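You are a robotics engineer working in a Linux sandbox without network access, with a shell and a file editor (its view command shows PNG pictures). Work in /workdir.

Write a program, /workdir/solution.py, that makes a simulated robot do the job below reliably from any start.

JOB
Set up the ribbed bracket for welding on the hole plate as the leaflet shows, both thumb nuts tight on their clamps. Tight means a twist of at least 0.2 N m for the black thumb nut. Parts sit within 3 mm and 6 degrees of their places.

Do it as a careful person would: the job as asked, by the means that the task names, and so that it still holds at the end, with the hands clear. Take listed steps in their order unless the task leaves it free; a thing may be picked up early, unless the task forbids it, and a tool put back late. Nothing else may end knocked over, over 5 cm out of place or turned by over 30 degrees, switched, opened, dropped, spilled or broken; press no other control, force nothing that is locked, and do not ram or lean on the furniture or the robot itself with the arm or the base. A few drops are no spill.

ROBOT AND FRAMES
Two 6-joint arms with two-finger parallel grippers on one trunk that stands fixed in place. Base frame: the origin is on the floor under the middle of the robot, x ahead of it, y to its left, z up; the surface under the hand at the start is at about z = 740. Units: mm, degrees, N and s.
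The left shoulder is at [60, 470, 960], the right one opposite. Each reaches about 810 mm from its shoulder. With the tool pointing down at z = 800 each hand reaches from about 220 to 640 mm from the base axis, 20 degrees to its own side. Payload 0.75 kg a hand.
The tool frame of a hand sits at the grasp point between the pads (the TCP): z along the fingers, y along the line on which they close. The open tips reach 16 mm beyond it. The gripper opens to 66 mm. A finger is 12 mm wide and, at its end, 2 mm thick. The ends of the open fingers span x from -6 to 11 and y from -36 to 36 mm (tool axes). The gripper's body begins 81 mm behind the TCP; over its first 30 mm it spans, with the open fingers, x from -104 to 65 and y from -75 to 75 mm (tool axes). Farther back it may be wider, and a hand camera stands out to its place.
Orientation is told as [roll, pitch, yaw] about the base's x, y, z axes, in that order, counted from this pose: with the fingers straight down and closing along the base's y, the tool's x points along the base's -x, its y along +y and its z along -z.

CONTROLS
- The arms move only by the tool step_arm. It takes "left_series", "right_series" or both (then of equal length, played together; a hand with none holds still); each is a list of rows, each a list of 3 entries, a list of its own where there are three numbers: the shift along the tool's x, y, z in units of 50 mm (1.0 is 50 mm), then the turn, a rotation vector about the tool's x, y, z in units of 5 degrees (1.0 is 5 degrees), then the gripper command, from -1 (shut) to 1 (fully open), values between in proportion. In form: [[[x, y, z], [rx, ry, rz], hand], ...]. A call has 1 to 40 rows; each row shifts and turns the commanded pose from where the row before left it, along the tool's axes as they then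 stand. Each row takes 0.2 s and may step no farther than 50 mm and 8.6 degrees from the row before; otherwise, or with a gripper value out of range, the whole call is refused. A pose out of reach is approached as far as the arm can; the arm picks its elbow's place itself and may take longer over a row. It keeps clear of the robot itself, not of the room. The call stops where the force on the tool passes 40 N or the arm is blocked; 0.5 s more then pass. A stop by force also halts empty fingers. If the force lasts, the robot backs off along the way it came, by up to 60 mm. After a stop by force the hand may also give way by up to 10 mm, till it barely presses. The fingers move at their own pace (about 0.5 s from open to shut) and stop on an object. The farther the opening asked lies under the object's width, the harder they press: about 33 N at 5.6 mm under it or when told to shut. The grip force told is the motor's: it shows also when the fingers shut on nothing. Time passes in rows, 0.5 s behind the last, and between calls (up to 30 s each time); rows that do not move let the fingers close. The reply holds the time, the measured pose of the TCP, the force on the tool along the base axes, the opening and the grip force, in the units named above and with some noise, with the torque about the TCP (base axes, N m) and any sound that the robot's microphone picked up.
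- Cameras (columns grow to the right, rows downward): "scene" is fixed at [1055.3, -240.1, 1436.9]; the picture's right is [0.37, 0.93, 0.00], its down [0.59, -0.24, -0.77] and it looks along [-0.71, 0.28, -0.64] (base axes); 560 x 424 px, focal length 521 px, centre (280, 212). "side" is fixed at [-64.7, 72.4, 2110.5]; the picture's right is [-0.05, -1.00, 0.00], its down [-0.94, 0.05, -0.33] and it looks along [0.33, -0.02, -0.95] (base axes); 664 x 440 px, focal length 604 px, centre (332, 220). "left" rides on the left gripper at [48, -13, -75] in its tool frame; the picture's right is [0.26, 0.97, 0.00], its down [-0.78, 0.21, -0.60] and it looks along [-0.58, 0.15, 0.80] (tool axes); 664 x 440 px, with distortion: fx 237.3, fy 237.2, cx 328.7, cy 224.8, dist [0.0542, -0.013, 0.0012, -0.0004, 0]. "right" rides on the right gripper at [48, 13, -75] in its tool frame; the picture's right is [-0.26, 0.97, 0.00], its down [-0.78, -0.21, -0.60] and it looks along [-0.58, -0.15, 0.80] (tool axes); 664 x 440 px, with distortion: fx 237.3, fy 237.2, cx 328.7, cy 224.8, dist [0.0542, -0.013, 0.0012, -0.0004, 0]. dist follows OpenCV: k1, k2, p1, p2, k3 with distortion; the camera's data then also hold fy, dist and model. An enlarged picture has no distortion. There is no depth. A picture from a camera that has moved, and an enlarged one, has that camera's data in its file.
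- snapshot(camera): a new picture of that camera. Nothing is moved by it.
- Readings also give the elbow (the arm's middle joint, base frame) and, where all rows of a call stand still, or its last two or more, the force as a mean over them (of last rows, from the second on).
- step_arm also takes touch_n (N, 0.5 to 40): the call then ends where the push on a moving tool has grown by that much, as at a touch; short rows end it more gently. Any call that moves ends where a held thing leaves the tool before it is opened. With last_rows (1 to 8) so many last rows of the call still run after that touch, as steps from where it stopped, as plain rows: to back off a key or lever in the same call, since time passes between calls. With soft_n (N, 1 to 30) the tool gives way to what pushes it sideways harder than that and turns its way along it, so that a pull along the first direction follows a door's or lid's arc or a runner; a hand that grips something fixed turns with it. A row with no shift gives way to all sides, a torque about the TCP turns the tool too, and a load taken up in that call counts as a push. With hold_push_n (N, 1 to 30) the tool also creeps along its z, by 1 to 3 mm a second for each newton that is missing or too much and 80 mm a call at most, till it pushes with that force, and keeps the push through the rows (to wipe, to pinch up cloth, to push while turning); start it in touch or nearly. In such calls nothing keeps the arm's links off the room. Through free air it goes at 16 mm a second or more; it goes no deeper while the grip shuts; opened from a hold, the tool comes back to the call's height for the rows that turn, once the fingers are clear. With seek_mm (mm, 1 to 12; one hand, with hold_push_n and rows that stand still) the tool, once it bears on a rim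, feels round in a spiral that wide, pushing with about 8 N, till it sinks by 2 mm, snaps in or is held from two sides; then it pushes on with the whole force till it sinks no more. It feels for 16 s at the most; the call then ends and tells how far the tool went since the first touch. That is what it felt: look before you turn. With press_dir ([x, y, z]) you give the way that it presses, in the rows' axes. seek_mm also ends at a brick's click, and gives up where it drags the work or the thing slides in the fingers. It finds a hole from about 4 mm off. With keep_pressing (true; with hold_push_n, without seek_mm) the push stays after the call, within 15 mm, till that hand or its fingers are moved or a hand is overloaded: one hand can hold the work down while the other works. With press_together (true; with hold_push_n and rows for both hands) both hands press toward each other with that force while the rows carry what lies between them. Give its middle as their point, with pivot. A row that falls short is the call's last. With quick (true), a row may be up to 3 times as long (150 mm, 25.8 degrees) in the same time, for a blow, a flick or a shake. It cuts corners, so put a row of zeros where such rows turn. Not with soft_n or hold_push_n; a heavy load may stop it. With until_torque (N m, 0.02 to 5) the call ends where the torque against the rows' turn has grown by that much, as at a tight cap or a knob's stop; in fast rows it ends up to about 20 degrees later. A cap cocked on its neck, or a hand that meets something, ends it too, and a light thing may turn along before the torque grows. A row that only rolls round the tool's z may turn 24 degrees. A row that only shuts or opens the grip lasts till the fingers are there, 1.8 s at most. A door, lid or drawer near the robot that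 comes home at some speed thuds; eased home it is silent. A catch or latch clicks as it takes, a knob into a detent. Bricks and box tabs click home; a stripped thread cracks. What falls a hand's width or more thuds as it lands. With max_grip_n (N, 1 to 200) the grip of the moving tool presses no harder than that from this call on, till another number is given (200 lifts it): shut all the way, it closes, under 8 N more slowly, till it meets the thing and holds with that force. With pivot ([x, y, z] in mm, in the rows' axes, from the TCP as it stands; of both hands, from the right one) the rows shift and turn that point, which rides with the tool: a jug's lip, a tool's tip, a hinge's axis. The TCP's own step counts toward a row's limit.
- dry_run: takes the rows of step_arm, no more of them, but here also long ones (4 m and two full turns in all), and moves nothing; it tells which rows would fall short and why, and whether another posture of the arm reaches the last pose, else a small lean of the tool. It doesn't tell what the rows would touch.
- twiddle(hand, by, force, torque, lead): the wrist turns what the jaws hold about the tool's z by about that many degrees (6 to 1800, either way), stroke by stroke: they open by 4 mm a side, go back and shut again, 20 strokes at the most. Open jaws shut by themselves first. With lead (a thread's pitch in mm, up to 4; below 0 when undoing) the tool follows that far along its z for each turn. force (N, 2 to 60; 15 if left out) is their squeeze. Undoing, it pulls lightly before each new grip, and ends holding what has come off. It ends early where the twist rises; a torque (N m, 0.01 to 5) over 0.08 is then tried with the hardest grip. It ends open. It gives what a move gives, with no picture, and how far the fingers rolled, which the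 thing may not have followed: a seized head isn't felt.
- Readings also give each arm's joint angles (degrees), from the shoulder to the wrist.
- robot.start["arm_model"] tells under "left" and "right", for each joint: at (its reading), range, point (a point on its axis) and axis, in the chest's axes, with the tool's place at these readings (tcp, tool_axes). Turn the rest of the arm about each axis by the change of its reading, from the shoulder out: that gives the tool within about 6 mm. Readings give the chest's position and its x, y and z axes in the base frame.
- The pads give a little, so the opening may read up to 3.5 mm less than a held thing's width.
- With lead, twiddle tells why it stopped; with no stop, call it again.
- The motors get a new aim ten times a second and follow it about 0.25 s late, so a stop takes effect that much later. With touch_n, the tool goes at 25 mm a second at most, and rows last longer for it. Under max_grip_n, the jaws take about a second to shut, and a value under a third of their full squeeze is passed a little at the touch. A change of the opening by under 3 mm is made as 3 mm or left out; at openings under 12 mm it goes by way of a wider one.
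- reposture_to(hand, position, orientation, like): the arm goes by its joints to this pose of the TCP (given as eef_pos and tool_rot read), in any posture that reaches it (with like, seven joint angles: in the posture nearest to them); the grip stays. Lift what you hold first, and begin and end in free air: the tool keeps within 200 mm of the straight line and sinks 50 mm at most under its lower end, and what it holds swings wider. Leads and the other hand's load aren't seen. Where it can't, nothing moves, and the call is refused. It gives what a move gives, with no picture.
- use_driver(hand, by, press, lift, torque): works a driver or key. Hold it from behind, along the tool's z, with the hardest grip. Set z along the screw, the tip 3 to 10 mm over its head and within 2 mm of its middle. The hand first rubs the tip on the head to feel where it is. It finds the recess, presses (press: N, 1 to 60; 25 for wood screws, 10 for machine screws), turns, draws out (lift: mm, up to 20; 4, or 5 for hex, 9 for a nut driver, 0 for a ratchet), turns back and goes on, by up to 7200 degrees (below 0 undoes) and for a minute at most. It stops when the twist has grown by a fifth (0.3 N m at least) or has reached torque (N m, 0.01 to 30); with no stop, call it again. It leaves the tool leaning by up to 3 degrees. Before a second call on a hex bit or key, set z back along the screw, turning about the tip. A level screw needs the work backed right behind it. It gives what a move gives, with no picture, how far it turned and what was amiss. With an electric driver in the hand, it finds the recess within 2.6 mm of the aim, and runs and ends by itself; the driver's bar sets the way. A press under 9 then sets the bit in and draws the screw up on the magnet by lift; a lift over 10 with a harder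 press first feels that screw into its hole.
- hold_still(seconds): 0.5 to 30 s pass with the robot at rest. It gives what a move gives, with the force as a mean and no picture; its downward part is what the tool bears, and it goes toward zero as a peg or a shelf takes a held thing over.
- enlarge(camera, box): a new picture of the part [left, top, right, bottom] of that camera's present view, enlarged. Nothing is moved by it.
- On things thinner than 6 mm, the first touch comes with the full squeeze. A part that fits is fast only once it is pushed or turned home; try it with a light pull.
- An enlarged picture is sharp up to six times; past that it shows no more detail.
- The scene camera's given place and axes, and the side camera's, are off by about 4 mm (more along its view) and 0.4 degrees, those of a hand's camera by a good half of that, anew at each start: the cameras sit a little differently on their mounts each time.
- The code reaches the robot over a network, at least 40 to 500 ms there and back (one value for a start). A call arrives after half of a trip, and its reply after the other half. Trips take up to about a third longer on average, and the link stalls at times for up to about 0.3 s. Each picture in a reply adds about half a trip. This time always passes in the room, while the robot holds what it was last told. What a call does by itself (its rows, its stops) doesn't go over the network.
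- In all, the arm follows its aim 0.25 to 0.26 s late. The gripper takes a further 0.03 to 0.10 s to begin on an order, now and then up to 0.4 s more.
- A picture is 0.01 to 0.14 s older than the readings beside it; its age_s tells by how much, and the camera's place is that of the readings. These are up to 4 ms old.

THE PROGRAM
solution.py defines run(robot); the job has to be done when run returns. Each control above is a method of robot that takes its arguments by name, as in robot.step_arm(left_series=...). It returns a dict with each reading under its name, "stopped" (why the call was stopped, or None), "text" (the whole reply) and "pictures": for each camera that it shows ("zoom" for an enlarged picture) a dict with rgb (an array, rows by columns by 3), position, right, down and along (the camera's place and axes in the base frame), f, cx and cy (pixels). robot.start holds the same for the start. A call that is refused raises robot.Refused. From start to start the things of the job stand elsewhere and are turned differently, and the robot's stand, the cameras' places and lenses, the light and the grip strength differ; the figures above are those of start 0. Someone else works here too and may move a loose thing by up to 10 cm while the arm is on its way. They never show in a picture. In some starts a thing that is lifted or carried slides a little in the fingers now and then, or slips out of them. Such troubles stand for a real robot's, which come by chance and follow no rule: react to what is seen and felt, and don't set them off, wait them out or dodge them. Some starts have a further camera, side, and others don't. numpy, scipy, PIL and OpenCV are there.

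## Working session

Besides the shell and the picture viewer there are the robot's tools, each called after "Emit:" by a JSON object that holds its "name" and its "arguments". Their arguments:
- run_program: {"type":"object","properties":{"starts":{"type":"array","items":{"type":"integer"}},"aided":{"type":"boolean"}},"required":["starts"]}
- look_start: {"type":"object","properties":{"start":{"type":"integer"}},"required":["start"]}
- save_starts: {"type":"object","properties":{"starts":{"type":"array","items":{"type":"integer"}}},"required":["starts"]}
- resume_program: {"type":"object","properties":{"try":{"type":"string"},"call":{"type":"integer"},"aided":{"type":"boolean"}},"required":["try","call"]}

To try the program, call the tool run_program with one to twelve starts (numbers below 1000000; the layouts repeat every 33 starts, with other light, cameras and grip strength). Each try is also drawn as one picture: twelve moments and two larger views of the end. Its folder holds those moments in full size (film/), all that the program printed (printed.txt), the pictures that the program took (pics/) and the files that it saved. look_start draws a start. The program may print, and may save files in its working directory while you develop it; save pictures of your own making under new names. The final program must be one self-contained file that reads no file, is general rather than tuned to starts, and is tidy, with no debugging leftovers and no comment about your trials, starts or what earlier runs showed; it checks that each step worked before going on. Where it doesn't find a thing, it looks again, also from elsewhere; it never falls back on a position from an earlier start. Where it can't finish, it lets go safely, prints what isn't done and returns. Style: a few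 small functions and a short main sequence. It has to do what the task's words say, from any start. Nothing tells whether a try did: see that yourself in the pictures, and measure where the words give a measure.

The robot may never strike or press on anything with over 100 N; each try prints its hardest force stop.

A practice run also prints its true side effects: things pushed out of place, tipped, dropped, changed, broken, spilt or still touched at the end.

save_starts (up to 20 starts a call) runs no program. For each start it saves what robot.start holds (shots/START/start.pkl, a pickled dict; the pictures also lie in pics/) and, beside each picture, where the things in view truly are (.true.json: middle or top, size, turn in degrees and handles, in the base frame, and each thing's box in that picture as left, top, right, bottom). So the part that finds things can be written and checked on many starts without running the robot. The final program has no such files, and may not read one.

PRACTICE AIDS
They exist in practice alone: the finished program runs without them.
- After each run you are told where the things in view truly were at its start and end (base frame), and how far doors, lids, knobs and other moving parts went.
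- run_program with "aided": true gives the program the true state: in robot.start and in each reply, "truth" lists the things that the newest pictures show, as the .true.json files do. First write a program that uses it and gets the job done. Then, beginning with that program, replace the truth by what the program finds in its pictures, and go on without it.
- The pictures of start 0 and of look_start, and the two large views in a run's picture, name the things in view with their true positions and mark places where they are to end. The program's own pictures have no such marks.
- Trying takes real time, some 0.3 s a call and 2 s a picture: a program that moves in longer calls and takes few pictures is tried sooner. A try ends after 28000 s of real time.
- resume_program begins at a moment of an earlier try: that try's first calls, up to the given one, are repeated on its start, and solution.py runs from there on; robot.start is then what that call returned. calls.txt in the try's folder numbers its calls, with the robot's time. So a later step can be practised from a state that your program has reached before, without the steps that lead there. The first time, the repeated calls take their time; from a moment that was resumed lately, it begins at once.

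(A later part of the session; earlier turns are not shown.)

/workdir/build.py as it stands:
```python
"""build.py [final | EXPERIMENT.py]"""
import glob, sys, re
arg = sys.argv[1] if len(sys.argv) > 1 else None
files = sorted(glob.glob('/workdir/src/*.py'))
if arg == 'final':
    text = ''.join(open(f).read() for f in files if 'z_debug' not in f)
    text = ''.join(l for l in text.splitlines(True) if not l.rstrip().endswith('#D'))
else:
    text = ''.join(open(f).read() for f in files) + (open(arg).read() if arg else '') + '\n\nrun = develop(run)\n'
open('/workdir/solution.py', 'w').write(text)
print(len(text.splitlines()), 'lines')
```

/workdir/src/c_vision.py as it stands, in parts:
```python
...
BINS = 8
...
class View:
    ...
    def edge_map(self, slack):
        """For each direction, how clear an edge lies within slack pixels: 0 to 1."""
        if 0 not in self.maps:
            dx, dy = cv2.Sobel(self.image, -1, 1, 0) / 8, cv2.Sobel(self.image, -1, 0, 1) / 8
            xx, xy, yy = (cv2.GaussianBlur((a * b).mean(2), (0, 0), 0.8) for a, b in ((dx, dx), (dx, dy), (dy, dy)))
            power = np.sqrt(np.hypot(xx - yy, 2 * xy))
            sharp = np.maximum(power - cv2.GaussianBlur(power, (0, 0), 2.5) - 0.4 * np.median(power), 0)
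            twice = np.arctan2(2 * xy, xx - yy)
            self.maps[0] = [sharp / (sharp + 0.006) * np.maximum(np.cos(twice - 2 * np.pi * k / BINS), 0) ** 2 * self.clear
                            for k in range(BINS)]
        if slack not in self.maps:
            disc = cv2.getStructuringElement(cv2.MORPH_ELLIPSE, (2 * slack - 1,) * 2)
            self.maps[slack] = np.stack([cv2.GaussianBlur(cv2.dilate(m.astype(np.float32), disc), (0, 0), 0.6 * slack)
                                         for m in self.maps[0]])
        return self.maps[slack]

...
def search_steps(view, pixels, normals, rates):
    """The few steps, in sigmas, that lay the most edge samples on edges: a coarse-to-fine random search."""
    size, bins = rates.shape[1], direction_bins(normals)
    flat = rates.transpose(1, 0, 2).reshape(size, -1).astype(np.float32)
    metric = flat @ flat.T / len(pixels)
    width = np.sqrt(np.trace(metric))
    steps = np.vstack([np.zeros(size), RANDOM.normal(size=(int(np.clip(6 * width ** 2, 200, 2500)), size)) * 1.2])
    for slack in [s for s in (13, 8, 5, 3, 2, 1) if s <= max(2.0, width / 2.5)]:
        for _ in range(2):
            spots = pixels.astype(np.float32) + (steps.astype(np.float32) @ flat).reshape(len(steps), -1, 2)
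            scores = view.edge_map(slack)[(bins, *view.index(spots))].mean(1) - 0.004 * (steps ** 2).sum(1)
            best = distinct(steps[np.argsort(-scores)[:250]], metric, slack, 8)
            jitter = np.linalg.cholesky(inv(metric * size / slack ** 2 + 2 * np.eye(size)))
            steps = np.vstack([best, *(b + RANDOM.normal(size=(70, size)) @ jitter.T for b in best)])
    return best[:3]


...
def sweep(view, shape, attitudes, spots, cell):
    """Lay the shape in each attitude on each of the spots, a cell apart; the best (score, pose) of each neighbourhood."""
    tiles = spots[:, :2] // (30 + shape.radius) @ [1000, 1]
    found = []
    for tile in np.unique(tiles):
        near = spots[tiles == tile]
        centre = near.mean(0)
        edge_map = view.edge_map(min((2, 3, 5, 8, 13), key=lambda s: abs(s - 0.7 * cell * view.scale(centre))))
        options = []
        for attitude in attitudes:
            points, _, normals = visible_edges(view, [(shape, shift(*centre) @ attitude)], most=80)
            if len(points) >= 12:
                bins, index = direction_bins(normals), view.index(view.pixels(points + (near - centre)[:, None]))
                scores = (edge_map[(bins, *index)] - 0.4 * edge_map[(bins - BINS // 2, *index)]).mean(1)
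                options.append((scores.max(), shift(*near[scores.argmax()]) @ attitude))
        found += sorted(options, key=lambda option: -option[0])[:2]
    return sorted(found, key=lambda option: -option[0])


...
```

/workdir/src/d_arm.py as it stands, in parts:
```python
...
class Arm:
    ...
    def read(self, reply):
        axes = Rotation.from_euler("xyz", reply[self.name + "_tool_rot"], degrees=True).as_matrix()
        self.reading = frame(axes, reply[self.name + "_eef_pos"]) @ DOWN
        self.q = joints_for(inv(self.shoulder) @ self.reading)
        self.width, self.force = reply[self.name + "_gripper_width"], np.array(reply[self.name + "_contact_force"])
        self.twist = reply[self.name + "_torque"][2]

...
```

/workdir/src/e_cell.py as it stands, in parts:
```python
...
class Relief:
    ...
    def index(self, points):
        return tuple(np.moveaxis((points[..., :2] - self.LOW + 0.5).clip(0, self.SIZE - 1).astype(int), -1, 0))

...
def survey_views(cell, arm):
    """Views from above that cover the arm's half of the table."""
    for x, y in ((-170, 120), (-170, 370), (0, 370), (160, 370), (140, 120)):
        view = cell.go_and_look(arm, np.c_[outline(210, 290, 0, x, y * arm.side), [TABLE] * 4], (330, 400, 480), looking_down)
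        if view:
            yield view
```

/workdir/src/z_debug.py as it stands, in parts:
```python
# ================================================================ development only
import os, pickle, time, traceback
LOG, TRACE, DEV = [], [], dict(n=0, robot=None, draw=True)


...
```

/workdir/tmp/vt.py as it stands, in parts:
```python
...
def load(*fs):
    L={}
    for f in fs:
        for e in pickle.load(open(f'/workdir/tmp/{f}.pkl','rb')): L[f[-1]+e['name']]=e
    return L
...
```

```bash
cd /workdir; export OMP_NUM_THREADS=1 OPENBLAS_NUM_THREADS=1; for a in "11 4" "11 7" "14 4" "14 7" "15 7" "13 6" "13 13" "14 13"; do echo == $a; python3 tmp/p2.py $a | cut -c1-170; done; python3 - <<'EOF'
import pickle
d=pickle.load(open('/workdir/shots/0/start.pkl','rb'))
print(str(d['arm_model'])[:1500])
EOF
```

```text
== 11 4
strap clamp [ 128.54 -105.44  -14.41] [ 134.57 -111.06  -26.69  -13.14    5.18  136.48]
left pick 0 inf 0 inf
left put 0 inf 0 inf
right pick 1 5.2 0 inf
   best free: lean 41.0 q [ 32. -13.  34.   3.  26. 159.] room -13.5 at [ 67.88 -91.64 -11.63] [-13.5 -16.5 -15.   -1. ]
right put 24 0.3 11 0.3
   best free: lean 20.0 q [  43.  -27.   49.  -17.   53. -129.] room -13.7 at [ -4.01 -80.5   11.41] [-2. -3. 16. -1.]
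== 11 7
thumb nut [108.    41.   -16.24] [ 108.   41.  -25.   -0.   -0. -122.]
left pick 8 3.5 0 inf
   best free: lean 45.0 q [-36. -15.  39.   7.  20. -10.] room -21.0 at [ 0.4  82.3  10.04] [ 66. -22. -84.   0.]
left put 24 0.1 24 0.1
   best free: lean 10.0 q [-36. -29.  47.   7.  63. -39.] room 4.5 at [ -1.25 104.5   35.03] [ 3.7 -0.6  9.8 -1. ]
right pick 0 inf 0 inf
right put 0 inf 0 inf
== 14 4
strap clamp [-212.46 -248.44  -14.41] [-206.43 -254.06  -26.69  -13.14    5.18  136.48]
left pick 0 inf 0 inf
left put 0 inf 0 inf
right pick 33 0.0 28 0.0
   best free: lean 1.0 q [ 44. -46.  89.  -1.  45. -92.] room 4.2 at [-203.68 -229.68   -3.31] [-2.6 -1.2  3.6 -1. ]
right put 6 2.0 0 inf
   best free: lean 40.0 q [  47.  -17.   36.  -40.   48. -111.] room -16.7 at [ -2.54 -80.5   10.25] [-2. -3. 16. -1.]
== 14 7
thumb nut [115.   186.   -16.24] [115. 186. -25.   0.   0.  68.]
left pick 14 1.1 0 inf
   best free: lean 35.0 q [-18. -19.  44.  -5.  29.   8.] room -17.1 at [ 83.34 225.75  16.06] [ 22.    5.1 -37.    1. ]
left put 20 0.2 20 0.2
   best free: lean 15.0 q [-30. -29.  48.   9.  57. -34.] room 4.5 at [ -1.5  104.5   34.91] [ 3.7 -0.6  9.8 -1. ]
right pick 0 inf 0 inf
right put 0 inf 0 inf
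== 15 7
thumb nut [115.   -23.   -16.24] [115. -23. -25.   0.   0. 179.]
left pick 7 4.7 0 inf
   best free: lean 45.0 q [-44. -13.  36.  23.  23. 149.] room -48.4 at [ -0.62  75.64 -15.41] [-104.  -25.  -92.    0.]
left put 25 0.0 25 0.0
   best free: lean 0.0 q [-37. -32.  52.   0.  69. -37.] room 4.5 at [ -0.7 104.5  35.2] [ 3.7 -0.6  9.8 -1. ]
right pick 8 3.6 0 inf
   best free: lean 45.0 q [ 40. -14.  38.   9.  20. -11.] room -5.0 at [ 25.97 -93.68  10.04] [ 66.  11. -84.   0.]
right put 0 inf 0 inf
== 13 6
thumb nut [166.    -6.   -16.24] [ 166.   -6.  -25.   -0.   -0. -121.]
left pick 7 4.0 1 7.7
   best free: lean 45.0 q [-35. -13.  36.   8.  21. -10.] room 0.7 at [72.24 24.67  5.8 ] [ 57. -22. -69.   0.]
left put 5 1.6 5 1.6
   best free: lean 40.0 q [-59. -19.  36.  37.  47. -64.] room 4.3 at [  -5.26 -145.12   40.33] [-2.45 -0.9   6.7  -1.  ]
right pick 0 inf 0 inf
right put 21 0.2 21 0.2
   best free: lean 15.0 q [ 41. -29.  47.  10.  58. -38.] room 4.5 at [ -20.19 -121.15   34.91] [3.7 0.6 9.8 1. ]
== 13 13
top plate [ 120. -253.  -13.] [ 119.97 -252.64  -15.98    5.25    5.63  -85.88]
left pick 0 inf 0 inf
left put 470 0.1 458 0.1
   best free: lean 5.0 q [ -40.  -30.   43.   -4.   72. -128.] room 4.0 at [34.5  34.36 68.53] [-6.75 -1.5   0.5  -1.  ]
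right pick 72 2.3 13 3.9
   best free: lean 32.0 q [ 15. -15.  34.  34.  67.  88.] room 1.5 at [  85.44 -274.88  -13.54] [ 8. -3. 16. -1.]
right put 151 1.5 139 1.5
   best free: lean 40.0 q [ 41. -23.  39.  38.  51. 112.] room 4.0 at [-34.5  -42.12  68.42] [-6.75 -1.5   0.5  -1.  ]
== 14 13
top plate [ 123. -239.  -14.] [ 123.   -238.69  -16.98    4.71    4.71  -89.91]
left pick 0 inf 0 inf
left put 145 1.9 133 2.0
   best free: lean 45.0 q [-23. -21.  37. -48.  62. -93.] room 3.6 at [35.1  49.71 69.25] [-10.05  -2.1   -5.7   -1.  ]
right pick 0 inf 0 inf
right put 0 inf 0 inf
{'left': {'at': [15.82, 0.46, 0.0, 93.92, -0.03, 86.54, 15.73], 'range': [[-175.0, 175.0], [-104.0, 70.0], [0.0, 0.0], [2.0, 178.0], [-175.0, 175.0], [-105.0, 126.0], [-175.0, 175.0]], 'point': [[60.0, 470.0, -48.0], [60.0, 470.0, 0.0], [60.0, 470.0, 0.0], [119.6, 453.1, 299.5], [311.5, 398.7, 284.3], [407.4, 371.6, 276.6], [405.8, 372.1, 171.9]], 'axis': [[0.0, 0.0, -1.0], [0.2727, 0.9621, 0.0], [0.0, 0.0, 0.0], [0.2727, 0.9621, 0.0], [-0.9593, 0.2719, 0.0763], [0.2727, 0.9621, 0.0006], [0.0152, -0.0049, 0.9999]], 'slides': [False, False, False, False, False, False, False], 'tcp': [404.4, 372.5, 76.9], 'tool_axes': [[-0.9999, 0.0009, 0.0144], [0.001, 1.0, 0.0049], [-0.0144, 0.0049, -0.9999]]}, 'right': {'at': [56.55, 39.68, 0.0, 39.63, 0.07, 101.75, 56.15], 'range': [[-175.0, 175.0], [-104.0, 70.0], [0.0, 0.0], [2.0, 178.0], [-175.0, 175.0], [-105.0, 126.0], [-175.0, 175.0]], 'point': [[60.0, -470.0, -48.1], [60.0, -470.0, 0.0], [60.0, -470.0, 0.0], [190.8, -271.9, 192.8], [299.2, -107.9, 229.9], [353.3, -25.9, 248.5], [352.1, -27.5, 143.7]], 'axis': [[0.0, 0.0, 1.0], [-0.8344, 0.5511, 0.0], [0.0, 0.0, 0.0], [-0.8344, 0.5511, 0.0], [0.5416, 0.8199, 0.1854], [-0.8345, 0.551, 0.0012], [-0.0113, -0.0148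, -0.9998]], 'slides': [False, False, False, False, False, False, False], 'tcp': [351.1, -28.9, 48.7], 'tool_axes': [[-0.9999, -0.0064, 0.0106], [-0.0065, 0.9999, -0.0147], [-0.0105, -0.0148, -0.9998]]}}
```

```bash
cd /workdir; python3 - <<'EOF'
p='/workdir/src/c_vision.py'; s=open(p).read()
s=s.replace('''        """For each direction, how clear an edge lies within slack pixels: 0 to 1."""''','''        """For each direction, how clear an edge lies within slack pixels: 0 to 255."""''')
s=s.replace('''            self.maps[0] = [sharp / (sharp + 0.006) * np.maximum(np.cos(twice - 2 * np.pi * k / BINS), 0) ** 2 * self.clear
                            for k in range(BINS)]''','''            clarity = 255 * sharp / (sharp + 0.006) * self.clear
            self.maps[0] = [(clarity * np.maximum(np.cos(twice - 2 * np.pi * k / BINS), 0) ** 2).astype(np.uint8) for k in range(BINS)]''')
s=s.replace('''np.stack([cv2.GaussianBlur(cv2.dilate(m.astype(np.float32), disc), (0, 0), 0.6 * slack)
                                         for m in self.maps[0]])''','''np.stack([cv2.GaussianBlur(cv2.dilate(m, disc), (0, 0), 0.6 * slack) for m in self.maps[0]])''')
s=s.replace("view.index(spots))].mean(1) - 0.004","view.index(spots))].mean(1) / 255 - 0.004")
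s=s.replace("(bins - BINS // 2, *index)]).mean(1)","(bins - BINS // 2, *index)]).mean(1) / 255")
open(p,'w').write(s)
p='/workdir/src/e_cell.py'; s=open(p).read()
s=s.replace("for x, y in ((-170, 120), (-170, 370), (0, 370), (160, 370), (140, 120)):","for x, y in SURVEY_SPOTS:")
open(p,'w').write(s)
p='/workdir/src/z_debug.py'; s=open(p).read()
s=s.replace("import os, pickle, time, traceback\n","import os, pickle, time, traceback\ncv2.setNumThreads(1)\n")
open(p,'w').write(s)
EOF
python3 build.py; (for i in $(seq 1 60); do ps -eo pid,rss,pcpu,cmd --sort=-rss | head -4 | cut -c1-150; sleep 10; done > tmp/ps.txt 2>&1 &)
```

```text
1705 lines
```

Emit:
{"name": "run_program", "arguments": {"starts": [0], "aided": true}}

```text
start 0: the program ran to its end; ended at 452 s after 226 calls; force stops 1, the hardest at 40 N; side effects: bracket foot is still touched; picture: runs/019_start0/film.png
truly, at the start (base frame, mm): copper backing plate middle [326.0, -276.0, 752.0], turned -93.0 degrees; bracket foot plate middle [429.0, -237.0, 752.0], turned -91.0 degrees; bracket top plate middle [527.0, -256.0, 753.0], turned -91.0 degrees; bracket web middle [420.0, 360.0, 775.0], turned -90.0 degrees; bracket rib middle [498.0, 426.0, 770.0], turned 0.0 degrees; bracket rib middle [498.0, 382.0, 770.0], turned 0.0 degrees; bracket rib middle [498.0, 338.0, 770.0], turned 0.0 degrees; bracket rib middle [498.0, 294.0, 770.0], turned 0.0 degrees; locating pin middle [228.0, 166.0, 766.0], turned -54.0 degrees; weld boss middle [338.0, 347.0, 750.0], turned -36.0 degrees; strap clamp middle [233.0, 288.0, 747.0], turned -76.0 degrees; locating pin middle [301.0, 48.0, 766.0], turned 130.0 degrees; weld boss middle [558.0, 50.0, 750.0], turned 126.0 degrees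; strap clamp middle [270.0, 5.0, 747.0], turned 172.0 degrees; black thumb nut middle [363.0, 268.0, 748.0], turned -171.0 degrees; black thumb nut middle [298.0, -61.0, 748.0], turned -66.0 degrees
truly, at the end (base frame, mm): copper backing plate middle [440.0, 70.0, 767.0], turned 90.0 degrees; bracket foot plate middle [439.0, 69.0, 779.0], turned -90.0 degrees; bracket top plate middle [527.0, -256.0, 753.0], turned -91.0 degrees; bracket web middle [420.0, 360.0, 775.0], turned -90.0 degrees; bracket rib middle [498.0, 426.0, 770.0], turned 0.0 degrees; bracket rib middle [498.0, 382.0, 770.0], turned 0.0 degrees; bracket rib middle [498.0, 338.0, 770.0], turned 0.0 degrees; bracket rib middle [498.0, 294.0, 770.0], turned 0.0 degrees; locating pin middle [440.0, 145.0, 766.0], turned -56.0 degrees; weld boss middle [338.0, 347.0, 750.0], turned -36.0 degrees; strap clamp middle [233.0, 288.0, 747.0], turned -76.0 degrees; locating pin middle [440.0, -5.0, 766.0], turned 169.0 degrees; weld boss middle [558.0, 50.0, 750.0], turned 126.0 degrees; strap clamp middle [270.0, 5.0, 747.0], turned 172.0 degrees; black thumb nut middle [363.0, 268.0, 748.0], turned -171.0 degrees; black thumb nut middle [298.0, -61.0, 748.0], turned -66.0 degrees
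^^^^^^^^^^^^^^^^^^^^^^^^^^^^^^^^^^^^^^^^
  File "solution.py", line 828, in order
    self.call("step_arm", **{self.name + "_series": rows[first:first + 40]}, **options)
    ~~~~~~~~~^^^^^^^^^^^^^^^^^^^^^^^^^^^^^^^^^^^^^^^^^^^^^^^^^^^^^^^^^^^^^^^^^^^^^^^^^^
  File "solution.py", line 723, in call
    raise Mishap(f"the {self.name} arm stopped short: {reply['stopped'] or 'out of reach'}")
<run_path>.Mishap: the right arm stopped short: stopped in row 5 (right hand): the force on the tool passed its limit at 40 N (the readings are from after the stop); the commanded pose is now the measured one
```

```bash
cd /workdir; head -12 tmp/ps.txt; grep -v "settle\|option" runs/019_start0/log.txt | sed -n '15,120p' | cut -c1-200
```

```text
  PID   RSS %CPU CMD
    1 13268  0.2 /process_api --firecracker-init --addr 0.0.0.0:2024 --max-ws-buffer-size 32768 --block-local-connections --log-vsock-port 5002 --cont
  444  4884  0.0 bash /dev/fd/3
  PID   RSS %CPU CMD
    1 13712  0.2 /process_api --firecracker-init --addr 0.0.0.0:2024 --max-ws-buffer-size 32768 --block-local-connections --log-vsock-port 5002 --cont
  444  4884  0.0 bash /dev/fd/3
  PID   RSS %CPU CMD
    1 13268  0.2 /process_api --firecracker-init --addr 0.0.0.0:2024 --max-ws-buffer-size 32768 --block-local-connections --log-vsock-port 5002 --cont
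  444  4884  0.0 bash /dev/fd/3
[34 t81 cpu7] register right #15 score 0.57 n952 [0.21 0.22 0.39 0.23 0.07 0.12]
[61 t137 cpu41] found [('locating pin', [-139.0, -22.0, 2.0]), ('locating pin', [-212.0, 95.0, 1.0]), ('copper plate', [-115.0, -346.0, -10.0]), ('foot plate', [-12.0, -307.0, -13.0]), ('strap clamp',
[61 t137 cpu41] CHECKPOINT locating pin call 61
[61 t137 cpu41] plan locating pin 0.23 ('right', 'fit', array([ 0.,  0., 40.]), 16, np.float64(9.889068268517601), np.float64(10.000000000000012))
[63 t172 cpu41] close locating pin #16 score 0.79 n178 [ 0.19  0.05 -2.33 -0.31 -0.18 -0.  ]
[69 t184 cpu41] gripped right 14.80 16 [ 0.05  1.01  0.58  0.31 -0.01 -0.21]
[71 t186 cpu41] held locating pin #17 score 0.79 n114 [-0.05  0.15  0.58 -0.88  0.06  0.42]
[71 t186 cpu42] leg locating pin 0.14 fit
[74 t195 cpu42] register right #18 score 0.67 n685 [-0.82 -0.6  -0.85 -0.05 -0.05 -0.03]
[75 t195 cpu42] register left #19 score 0.69 n716 [-0.17 -0.15 -0.47 -0.01 -0.11  0.05]
[75 t195 cpu42] held locating pin #20 score 0.77 n113 [ 0.2   0.15 -0.05  0.92 -1.21  0.12]
[75 t195 cpu42] held locating pin #21 score 0.79 n82 [ 0.34  0.09 -0.53 -1.58  0.42 -0.05]
[82 t206 cpu43] register right #22 score 0.66 n617 [ 0.01  0.12 -0.06  0.03 -0.04  0.01]
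[83 t206 cpu43] register left #23 score 0.68 n701 [-0.09 -0.17 -0.09 -0.05 -0.03 -0.02]
[83 t206 cpu43] held locating pin #24 score 0.71 n111 [-0.33 -0.25  0.39 -0.01  0.23  0.3 ]
[83 t206 cpu43] held locating pin #25 score 0.73 n81 [ 0.38  0.19 -1.33 -1.69  0.72 -0.11]
[83 t206 cpu43] lined locating pin 28 0.92 1.35
[84 t210 cpu43] insert locating pin 21.00 18.11 [ 7.9  8.6 -3. ] (np.float64(0.4588294300951382), np.float64(0.015184942176354355))
[85 t212 cpu43] insert locating pin 10.50 8.72 [ 8.2  9.2 -1.4] (np.float64(0.3015015973401089), np.float64(0.016497192948335737))
[86 t214 cpu43] insert locating pin 0.00 2.33 [-12.9 -15.8   0.1] (np.float64(0.10800701547886772), np.float64(0.004164923609614846))
[87 t216 cpu43] pressed 0.63 [8.5 9.5 1.4]
[89 t216 cpu43] register right #26 score 0.67 n456 [-0.12 -0.13  0.    0.08 -0.04  0.07]
[90 t216 cpu43] register left #27 score 0.68 n661 [ 0.02  0.01  0.11 -0.04 -0.05 -0.03]
[90 t216 cpu43] held locating pin #28 score 0.81 n58 [-0.73 -0.64  0.91  0.86 -0.52 -0.01]
[90 t216 cpu43] held locating pin #29 score 0.77 n14 [-0.63 -0.55 -0.03  0.87 -1.15 -0.04]
[90 t216 cpu43] inserted locating pin 0.88 1.91 0.00
[95 t224 cpu44] register right #30 score 0.68 n720 [ 0.15  0.29  0.53  0.05 -0.04 -0.02]
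[95 t224 cpu44] confirm locating pin #31 score 0.73 n118 [ 0.13  0.19 -0.69 -0.22  0.31  0.  ]
[95 t224 cpu44] confirmed locating pin (np.float64(0.3920891570746526), np.float64(0.7468415166793925))
[95 t224 cpu44] CHECKPOINT locating pin call 95
[95 t224 cpu44] plan locating pin 0.00 ('left', 'fit', array([ 0.,  0., 40.]), 16, np.float64(0.185392553217095), np.float64(0.0))
[97 t229 cpu44] close locating pin #32 score 0.83 n172 [ 0.84 -0.64  0.73 -0.07  0.02  0.  ]
[102 t239 cpu44] gripped left 14.80 16 [-0.9   0.15 -0.84  0.11  0.18  0.01]
[104 t241 cpu44] held locating pin #33 score 0.87 n113 [-0.37  0.19  0.45 -0.77 -0.05  0.32]
[104 t241 cpu44] leg locating pin 0.00 fit
[108 t256 cpu45] register left #34 score 0.69 n545 [ 0.03  0.13 -0.59 -0.03  0.15 -0.01]
[109 t256 cpu45] register right #35 score 0.60 n738 [-0.83  0.73 -0.08 -0.02 -0.19 -0.16]
[109 t256 cpu45] held locating pin #36 score 0.77 n99 [ 0.18 -0.05 -0.22  0.33 -0.05  0.13]
[109 t256 cpu45] held locating pin #37 score 0.68 n80 [-0.71  0.01  0.07  0.44 -1.17 -0.01]
[113 t263 cpu45] register left #38 score 0.74 n501 [-0.19  0.1   0.02 -0.03  0.06 -0.07]
[114 t263 cpu46] register right #39 score 0.63 n717 [ 0.3  -0.06 -0.27 -0.06 -0.07 -0.04]
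[114 t263 cpu46] held locating pin #40 score 0.67 n103 [-1.04 -0.32  1.65 -1.63  2.33  0.15]
[114 t263 cpu46] held locating pin #41 score 0.66 n81 [ 0.39  0.1  -0.55  0.45  0.86  0.07]
[114 t263 cpu46] lined locating pin 28 0.97 1.37
[115 t266 cpu46] insert locating pin 21.00 20.40 [ 6.7 -6.2 -0.6] (np.float64(0.7620747313345347), np.float64(0.013957145981756014))
[116 t268 cpu46] insert locating pin 10.50 10.71 [-0.5  0.1 -1.1] (np.float64(1.0478872202943634), np.float64(0.011950464570652741))
[117 t270 cpu46] insert locating pin 0.00 -0.16 [ 0.4 -0.3 -1.3] (np.float64(0.9355489496283952), np.float64(0.002924161001523373))
[118 t272 cpu46] pressed -0.17 [ 6.8 -5.6  2.7]
[120 t273 cpu46] register left #42 score 0.71 n412 [ 0.03 -0.38  0.05 -0.03  0.01  0.03]
[121 t273 cpu46] register right #43 score 0.64 n617 [-0.09 -0.07  0.14 -0.01 -0.02  0.03]
[121 t273 cpu46] held locating pin #44 score 0.80 n56 [-0.53 -0.08  0.54  0.49  0.55  0.07]
[121 t273 cpu46] held locating pin #45 score 0.54 n12 [-1.05 -0.02 -0.05  0.17 -2.72 -0.05]
[121 t273 cpu46] inserted locating pin 0.79 0.15 0.00
[126 t280 cpu47] register left #46 score 0.76 n599 [0.04 0.11 0.19 0.04 0.03 0.  ]
[126 t280 cpu47] confirm locating pin #47 score 0.83 n114 [ 0.28  0.09  0.8   0.32 -0.43  0.  ]
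[126 t280 cpu47] confirmed locating pin (np.float64(0.528726935866575), np.float64(0.8747089238219701))
[126 t280 cpu47] CHECKPOINT copper plate call 126
[126 t280 cpu47] plan copper plate 3.23 ('right', 'fit', array([7., 0., 2.]), 56, np.float64(29.48419262415637), np.float64(29.99999999999998))
[128 t289 cpu47] close copper plate #48 score 0.75 n465 [ 0.75  1.08 -1.99 -0.52 -0.37 -0.04]
[131 t296 cpu47] gripped right 55.80 56 [ 0.32  0.73 -0.83  0.06  0.03  0.09]
[133 t298 cpu47] held copper plate #49 score 0.73 n310 [ 0.2   1.15 -0.59 -0.29 -0.54  0.01]
[133 t298 cpu47] leg copper plate 2.10 fit
[137 t315 cpu48] register right #50 score 0.63 n632 [ 0.11 -0.4  -0.72 -0.12  0.14 -0.04]
[138 t315 cpu48] register left #51 score 0.66 n859 [ 0.32  0.41  0.85 -0.05 -0.16  0.1 ]
[138 t315 cpu48] held copper plate #52 score 0.75 n303 [-0.01  0.47  0.56 -0.37  0.    0.06]
[138 t315 cpu48] held copper plate #53 score 0.71 n474 [ 0.28  0.54  0.19 -0.26 -0.17  0.01]
[145 t328 cpu48] register right #54 score 0.59 n677 [-0.05  0.01 -0.06  0.    0.03  0.1 ]
[146 t328 cpu49] register left #55 score 0.70 n690 [ 0.23 -0.15 -0.03  0.01  0.01  0.05]
[146 t328 cpu49] held copper plate #56 score 0.78 n302 [ 0.11  0.56  0.28 -0.29  0.08  0.07]
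[146 t328 cpu49] held copper plate #57 score 0.71 n456 [ 0.34  0.34 -0.18 -0.08  0.12 -0.17]
[146 t328 cpu49] lined copper plate 30 1.31 0.98
[150 t334 cpu49] register right #58 score 0.60 n632 [0.12 0.24 0.07 0.02 0.03 0.01]
[151 t334 cpu49] register left #59 score 0.69 n689 [ 0.19 -0.49 -0.13 -0.06  0.   -0.02]
[151 t334 cpu49] held copper plate #60 score 0.79 n303 [ 0.01  0.43  0.28 -0.24 -0.12  0.07]
[151 t334 cpu49] held copper plate #61 score 0.71 n439 [ 0.22  0.05 -0.21  0.05  0.02  0.07]
[151 t334 cpu50] lined copper plate 30 0.57 0.23
[152 t337 cpu50] insert copper plate 23.00 25.05 [9.6 8.3 0.6] (np.float64(1.5569192103138276), np.float64(0.17920655835663624))
[153 t340 cpu50] insert copper plate 13.77 25.07 [6.2 4.2 6.6] (np.float64(2.0814977067576708), np.float64(1.0495252638855987))
[161 t351 cpu50] register right #62 score 0.60 n630 [ 0.06 -0.02  0.01 -0.03  0.01 -0.  ]
[162 t351 cpu50] register left #63 score 0.69 n685 [-0.1   0.09 -0.19  0.04  0.06  0.  ]
[162 t351 cpu50] held copper plate #64 score 0.79 n308 [-0.    0.63  0.41 -0.81 -0.2   0.05]
[162 t351 cpu50] held copper plate #65 score 0.70 n445 [ 0.16  0.43  0.04 -0.58 -0.07 -0.08]
[162 t351 cpu50] lined copper plate 30 0.90 1.67
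[169 t363 cpu50] register right #66 score 0.60 n642 [-0.11 -0.03  0.06 -0.05  0.02 -0.03]
[170 t363 cpu51] register left #67 score 0.69 n697 [ 0.    0.18  0.05  0.02 -0.    0.05]
[170 t363 cpu51] held copper plate #68 score 0.81 n305 [ 0.01  0.45  0.24 -0.28 -0.18  0.07]
[170 t363 cpu51] held copper plate #69 score 0.69 n422 [ 0.17 -0.25 -0.24  0.15  0.03  0.15]
[170 t363 cpu51] lined copper plate 30 1.29 2.59
[177 t373 cpu51] register right #70 score 0.60 n660 [-0.19 -0.11 -0.    0.    0.03 -0.  ]
[178 t373 cpu51] register left #71 score 0.71 n692 [-0.01  0.01 -0.01  0.01  0.01  0.01]
[178 t373 cpu51] held copper plate #72 score 0.81 n309 [ 0.04  0.59  0.24 -0.33 -0.08  0.06]
[178 t373 cpu51] held copper plate #73 score 0.70 n448 [ 0.28  0.41 -0.11 -0.07 -0.17 -0.09]
[178 t373 cpu52] lined copper plate 30 0.70 1.07
[179 t377 cpu52] insert copper plate 23.00 21.71 [-7.3 -6.5 -4.8] (np.float64(0.7398117835086547), np.float64(0.3775878150890257))
[180 t379 cpu52] insert copper plate 13.83 11.56 [10.1 11.2 -6.3] (np.float64(0.6913102170897782), np.float64(0.17909467382571798))
[181 t381 cpu52] insert copper plate 4.66 5.12 [-1.9 -2.1 -3.5] (np.float64(0.8075279759147868), np.float64(0.25003258210281487))
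[182 t383 cpu52] pressed 5.02 [ 8.   7.5 -1.3]
[184 t384 cpu52] register right #74 score 0.59 n486 [-0.48 -0.33 -0.04 -0.15  0.08 -0.05]
[185 t384 cpu52] register left #75 score 0.70 n757 [ 0.02  0.06 -0.17  0.01  0.08  0.04]
[185 t384 cpu52] held copper plate #76 score 0.88 n254 [ 0.01  0.52  0.27 -0.26 -0.17  0.08]
[185 t384 cpu52] held copper plate #77 score 0.82 n282 [ 0.26  0.34 -0.18 -0.09 -0.82 -0.26]
[185 t384 cpu52] inserted copper plate 0.80 4.57 4.66
[191 t394 cpu52] register right #78 score 0.60 n607 [ 0.58  0.4  -0.    0.1  -0.06  0.02]
[192 t394 cpu53] register left #79 score 0.70 n686 [ 0.09 -0.07  0.1   0.02 -0.01 -0.01]
[192 t394 cpu53] held copper plate #80 score 0.79 n309 [ 0.07  0.24  0.02 -0.26  0.57  0.01]
[192 t394 cpu53] held copper plate #81 score 0.70 n441 [ 0.28  0.03 -0.2  -0.01  0.77 -0.22]
```

View /workdir/runs/019_start0/film.png

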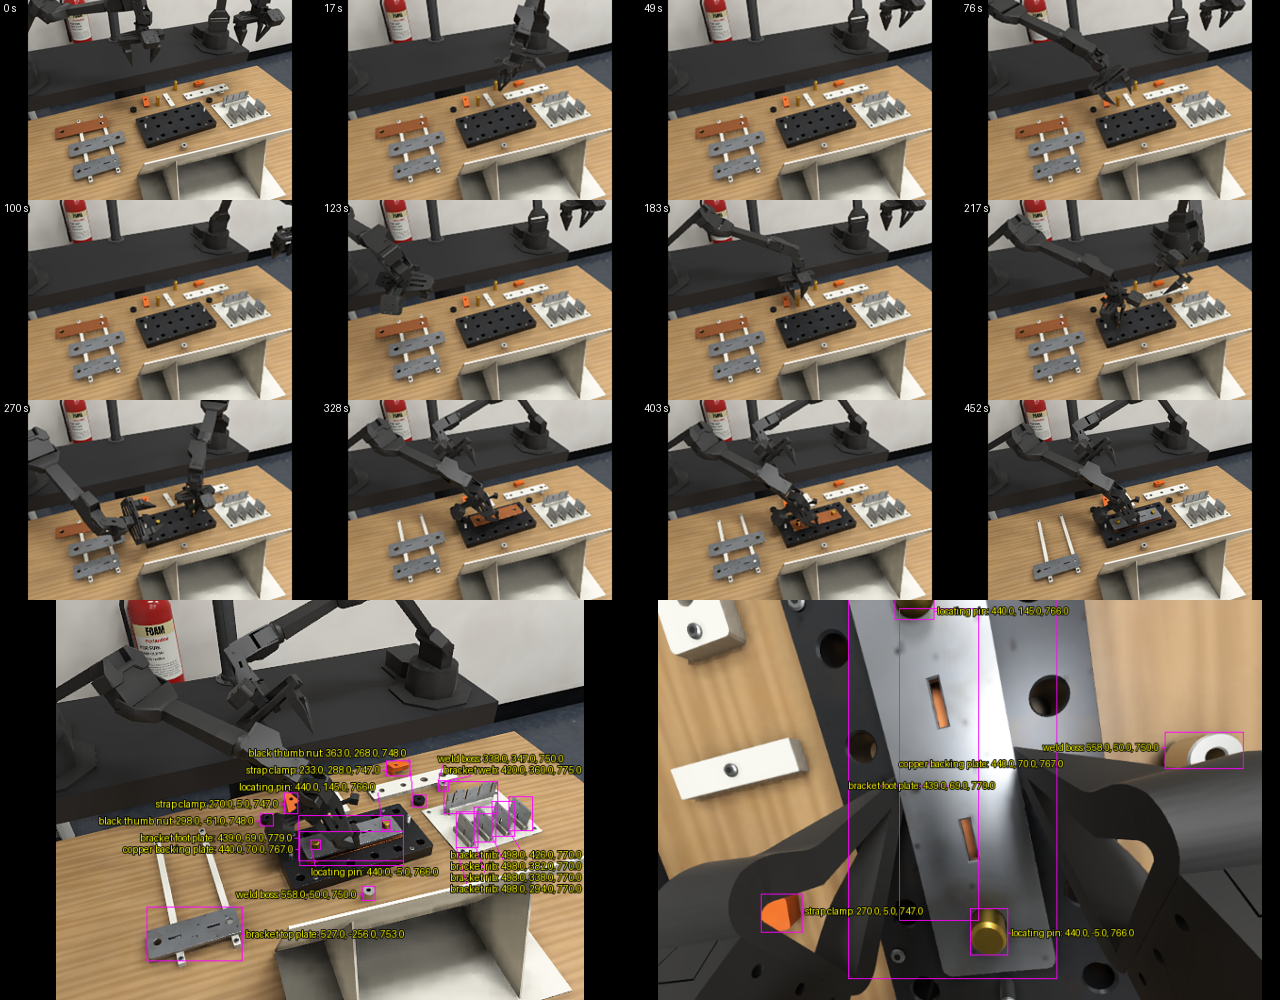

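```bash
cd /workdir; grep solution tmp/ps.txt | head -3; sed -n '20,24p' tmp/ps.txt; grep -v "option\|register" runs/019_start0/log.txt | sed -n '/^\[179 /,$p' | cut -c1-170 | head -90
```

```text
  PID   RSS %CPU CMD
[179 t377 cpu52] settle right 1 0.74 [-0.1   0.67  0.23  0.2   0.07 -0.03]
[179 t377 cpu52] insert copper plate 23.00 21.71 [-7.3 -6.5 -4.8] (np.float64(0.7398117835086547), np.float64(0.3775878150890257))
[179 t377 cpu52] settle right 0 4.63 [-0.1   0.67 -8.94  0.2   0.07 -0.03]
[180 t379 cpu52] settle right 1 0.73 [-0.26  0.45  1.25  0.1  -0.03  0.11]
[180 t379 cpu52] insert copper plate 13.83 11.56 [10.1 11.2 -6.3] (np.float64(0.6913102170897782), np.float64(0.17909467382571798))
[180 t379 cpu52] settle right 0 4.04 [-0.26  0.45 -7.93  0.1  -0.03  0.11]
[181 t381 cpu52] settle right 1 0.86 [-0.32 -0.57 -1.43 -0.11  0.14 -0.1 ]
[181 t381 cpu52] insert copper plate 4.66 5.12 [-1.9 -2.1 -3.5] (np.float64(0.8075279759147868), np.float64(0.25003258210281487))
[182 t383 cpu52] pressed 5.02 [ 8.   7.5 -1.3]
[185 t384 cpu52] held copper plate #76 score 0.88 n254 [ 0.01  0.52  0.27 -0.26 -0.17  0.08]
[185 t384 cpu52] held copper plate #77 score 0.82 n282 [ 0.26  0.34 -0.18 -0.09 -0.82 -0.26]
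[185 t384 cpu52] inserted copper plate 0.80 4.57 4.66
[185 t384 cpu52] settle right 0 13.54 [-0.29 -0.39 26.63 -0.15  0.49 -0.17]
[186 t388 cpu52] settle right 1 1.48 [-1.31 -0.51  2.89 -0.03  0.07  0.02]
[186 t388 cpu52] settle right 0 1.46 [-1.31 -0.51 -0.11 -0.03  0.07  0.02]
[187 t389 cpu52] settle right 1 1.16 [ 0.29  0.89  1.59  0.17 -0.19 -0.14]
[188 t391 cpu52] settle right 2 2.05 [-1.71  0.38  0.87  0.17  0.25  0.12]
[189 t392 cpu52] settle right 3 0.55 [-0.01 -0.51 -0.21 -0.03 -0.18  0.06]
[190 t394 cpu52] settle right 4 0.40 [-0.   -0.21 -0.71 -0.03  0.07 -0.09]
[192 t394 cpu53] held copper plate #80 score 0.79 n309 [ 0.07  0.24  0.02 -0.26  0.57  0.01]
[192 t394 cpu53] held copper plate #81 score 0.70 n441 [ 0.28  0.03 -0.2  -0.01  0.77 -0.22]
[192 t394 cpu53] lined copper plate 30 0.62 1.14
[192 t394 cpu53] settle right 0 4.57 [ 0.39  0.23 -8.69  0.04 -0.8  -0.01]
[193 t397 cpu53] settle right 1 0.49 [-0.14 -0.02  0.68 -0.17 -0.12 -0.13]
[193 t397 cpu53] insert copper plate 23.00 21.37 [ 5.2  6.1 -6.4] (np.float64(0.32944958752674885), np.float64(0.35650044960353))
[193 t397 cpu53] settle right 0 4.42 [-0.14 -0.02 -8.44 -0.17 -0.12 -0.13]
[194 t400 cpu53] settle right 1 1.13 [ 0.39  1.05  0.23  0.02 -0.03  0.01]
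[194 t400 cpu53] insert copper plate 13.89 12.65 [ 0.6  1.5 -5. ] (np.float64(1.1340601504780627), np.float64(0.04414849671952226))
[194 t400 cpu53] settle right 0 4.46 [ 0.39  1.05 -8.88  0.02 -0.03  0.01]
[195 t402 cpu53] settle right 1 0.87 [-0.09 -0.18 -1.5  -0.09  0.13 -0.1 ]
[195 t402 cpu53] insert copper plate 4.78 5.30 [-4.  -2.7 -4.8] (np.float64(0.3525731339680009), np.float64(0.21574309146072324))
[196 t403 cpu53] pressed 5.22 [ 3.8  4.4 -1.5]
[199 t404 cpu53] held copper plate #84 score 0.88 n253 [-0.01  0.7   0.21 -0.36 -0.34  0.09]
[199 t404 cpu54] held copper plate #85 score 0.81 n283 [ 0.3   0.44 -0.19 -0.21 -0.81 -0.18]
[199 t404 cpu54] inserted copper plate 0.81 3.71 4.78
[204 t412 cpu54] confirm copper plate #87 score 0.90 n361 [-0.39  0.25  0.49 -0.23  0.21  0.04]
[204 t412 cpu54] confirmed copper plate (np.float64(0.5419761290071723), np.float64(0.9803540707863532))
[204 t412 cpu54] CHECKPOINT foot plate call 204
[204 t412 cpu54] plan foot plate 2.53 ('right', 'fit', array([0. , 0. , 2.5]), 56, np.float64(29.822507482573428), np.float64(29.99999999999998))
[206 t416 cpu54] close foot plate #88 score 0.67 n644 [ 1.1   0.39  1.26  0.36 -0.35 -0.21]
[206 t416 cpu54] settle right 0 18.24 [ -0.43   2.35 -36.5    0.16  -0.1   -0.11]
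[207 t419 cpu54] settle right 1 2.56 [ 0.93  0.19  5.08  0.28 -0.54 -0.02]
[208 t421 cpu54] settle right 2 0.54 [-0.15 -0.51 -0.09 -0.02  0.06 -0.07]
[208 t421 cpu54] settle right 0 6.02 [ -0.15  -0.51 -12.04  -0.02   0.06  -0.07]
[209 t423 cpu54] settle right 1 1.94 [ 1.45  0.41  3.88  0.05 -0.55 -0.03]
[210 t425 cpu54] settle right 2 0.56 [ 0.05  0.52  0.29  0.16 -0.2  -0.03]
[211 t427 cpu54] gripped right 55.80 56 [ 0.35 -0.42  0.   -0.16  0.11  0.18]
[213 t430 cpu54] held foot plate #89 score 0.63 n504 [-0.21  0.22 -0.14  0.01  0.3   0.07]
[213 t430 cpu54] leg foot plate 1.27 fit
[217 t436 cpu55] held foot plate #92 score 0.68 n501 [ 0.15  0.3   0.5  -0.21  0.37  0.12]
[217 t436 cpu55] held foot plate #93 score 0.72 n511 [ 0.14 -0.02  0.27 -0.1   0.08  0.01]
[217 t436 cpu55] settle right 0 5.61 [  3.43  -3.61 -10.93  -0.15   0.    -0.3 ]
[218 t439 cpu55] settle right 1 1.87 [ 0.41  0.14  3.45 -0.16  0.08  0.31]
[219 t441 cpu55] settle right 2 1.13 [-0.02 -0.95 -0.34 -0.25 -0.    0.17]
[220 t443 cpu55] settle right 3 0.50 [-0.33 -0.04 -0.85  0.05  0.17 -0.02]
[222 t443 cpu56] held foot plate #96 score 0.68 n502 [ 0.09  0.22  0.07 -0.14  0.29  0.04]
[222 t443 cpu56] held foot plate #97 score 0.71 n478 [ 0.36 -0.01 -0.17  0.04  0.15  0.01]
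[222 t443 cpu56] lined foot plate 26 0.37 0.91
[222 t443 cpu56] settle right 0 4.46 [-0.32 -0.09 -8.84  0.04 -0.04 -0.02]
[223 t446 cpu56] settle right 1 0.98 [ 0.52  0.68  1.15  0.13 -0.21  0.06]
[223 t446 cpu56] insert foot plate 19.00 16.83 [-3.2 -3.  -5.2] (np.float64(0.9828899538047344), np.float64(0.32890095508616213))
[223 t446 cpu56] settle right 0 3.83 [ 0.52  0.68 -7.35  0.13 -0.21  0.06]
[224 t448 cpu56] settle right 1 1.40 [-0.65 -0.26  2.73  0.03  0.04  0.1 ]
[224 t448 cpu56] insert foot plate 10.50 6.77 [15.3 16.9 -8.6] (np.float64(0.8873077408978381), np.float64(0.06429784380913262))
[224 t448 cpu56] settle right 0 2.92 [-0.65 -0.26 -5.77  0.03  0.04  0.1 ]
[225 t450 cpu56] settle right 1 2.40 [-0.52 -0.36 -4.26 -0.27  0.03 -0.21]
[225 t450 cpu56] insert foot plate 2.00 5.30 [-7.8 -8.7 -2.6] (np.float64(1.0010669346135201), np.float64(0.4891087671275045))
[225 t450 cpu56] settle right 0 12.09 [-0.52 -0.36 23.74 -0.27  0.03 -0.21]
[226 t452 cpu56] STOPPED step_arm stopped in row 5 (right hand): the force on the tool passed its limit at 40 N (the readings are from after the stop); the commanded pose
[226 t452 cpu56] Traceback (most recent call last):
  File "solution.py", line 1656, in run
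    body(robot)
    ~~~~^^^^^^^
  File "solution.py", line 1571, in run
    install(cell, kind, place)
    ~~~~~~~^^^^^^^^^^^^^^^^^^^
  File "solution.py", line 1555, in install
    advance(cell, part, place)
    ~~~~~~~^^^^^^^^^^^^^^^^^^^
  File "solution.py", line 1540, in advance
    fit_in(cell, holder, place, leg.end)
    ~~~~~~^^^^^^^^^^^^^^^^^^^^^^^^^^^^^^
  File "solution.py", line 1481, in fit_in
    hold_at(arm, place, kind.entry + 6, 0.0, tries=1, free=False)
    ~~~~~~~^^^^^^^^^^^^^^^^^^^^^^^^^^^^^^^^^^^^^^^^^^^^^^^^^^^^^^
  File "solution.py", line 1409, in hold_at
           ~~~~~~~~~~^^^^^^^^^^^^^^^^^^^^^^^^^^^^^^^^^^^^^^^^^^^^^^^^^^^^^^^^^^^^^^
  File "solution.py", line 861, in settle
    self.move(tool, 8, free)
    ~~~~~~~~~^^^^^^^^^^^^^^^
```

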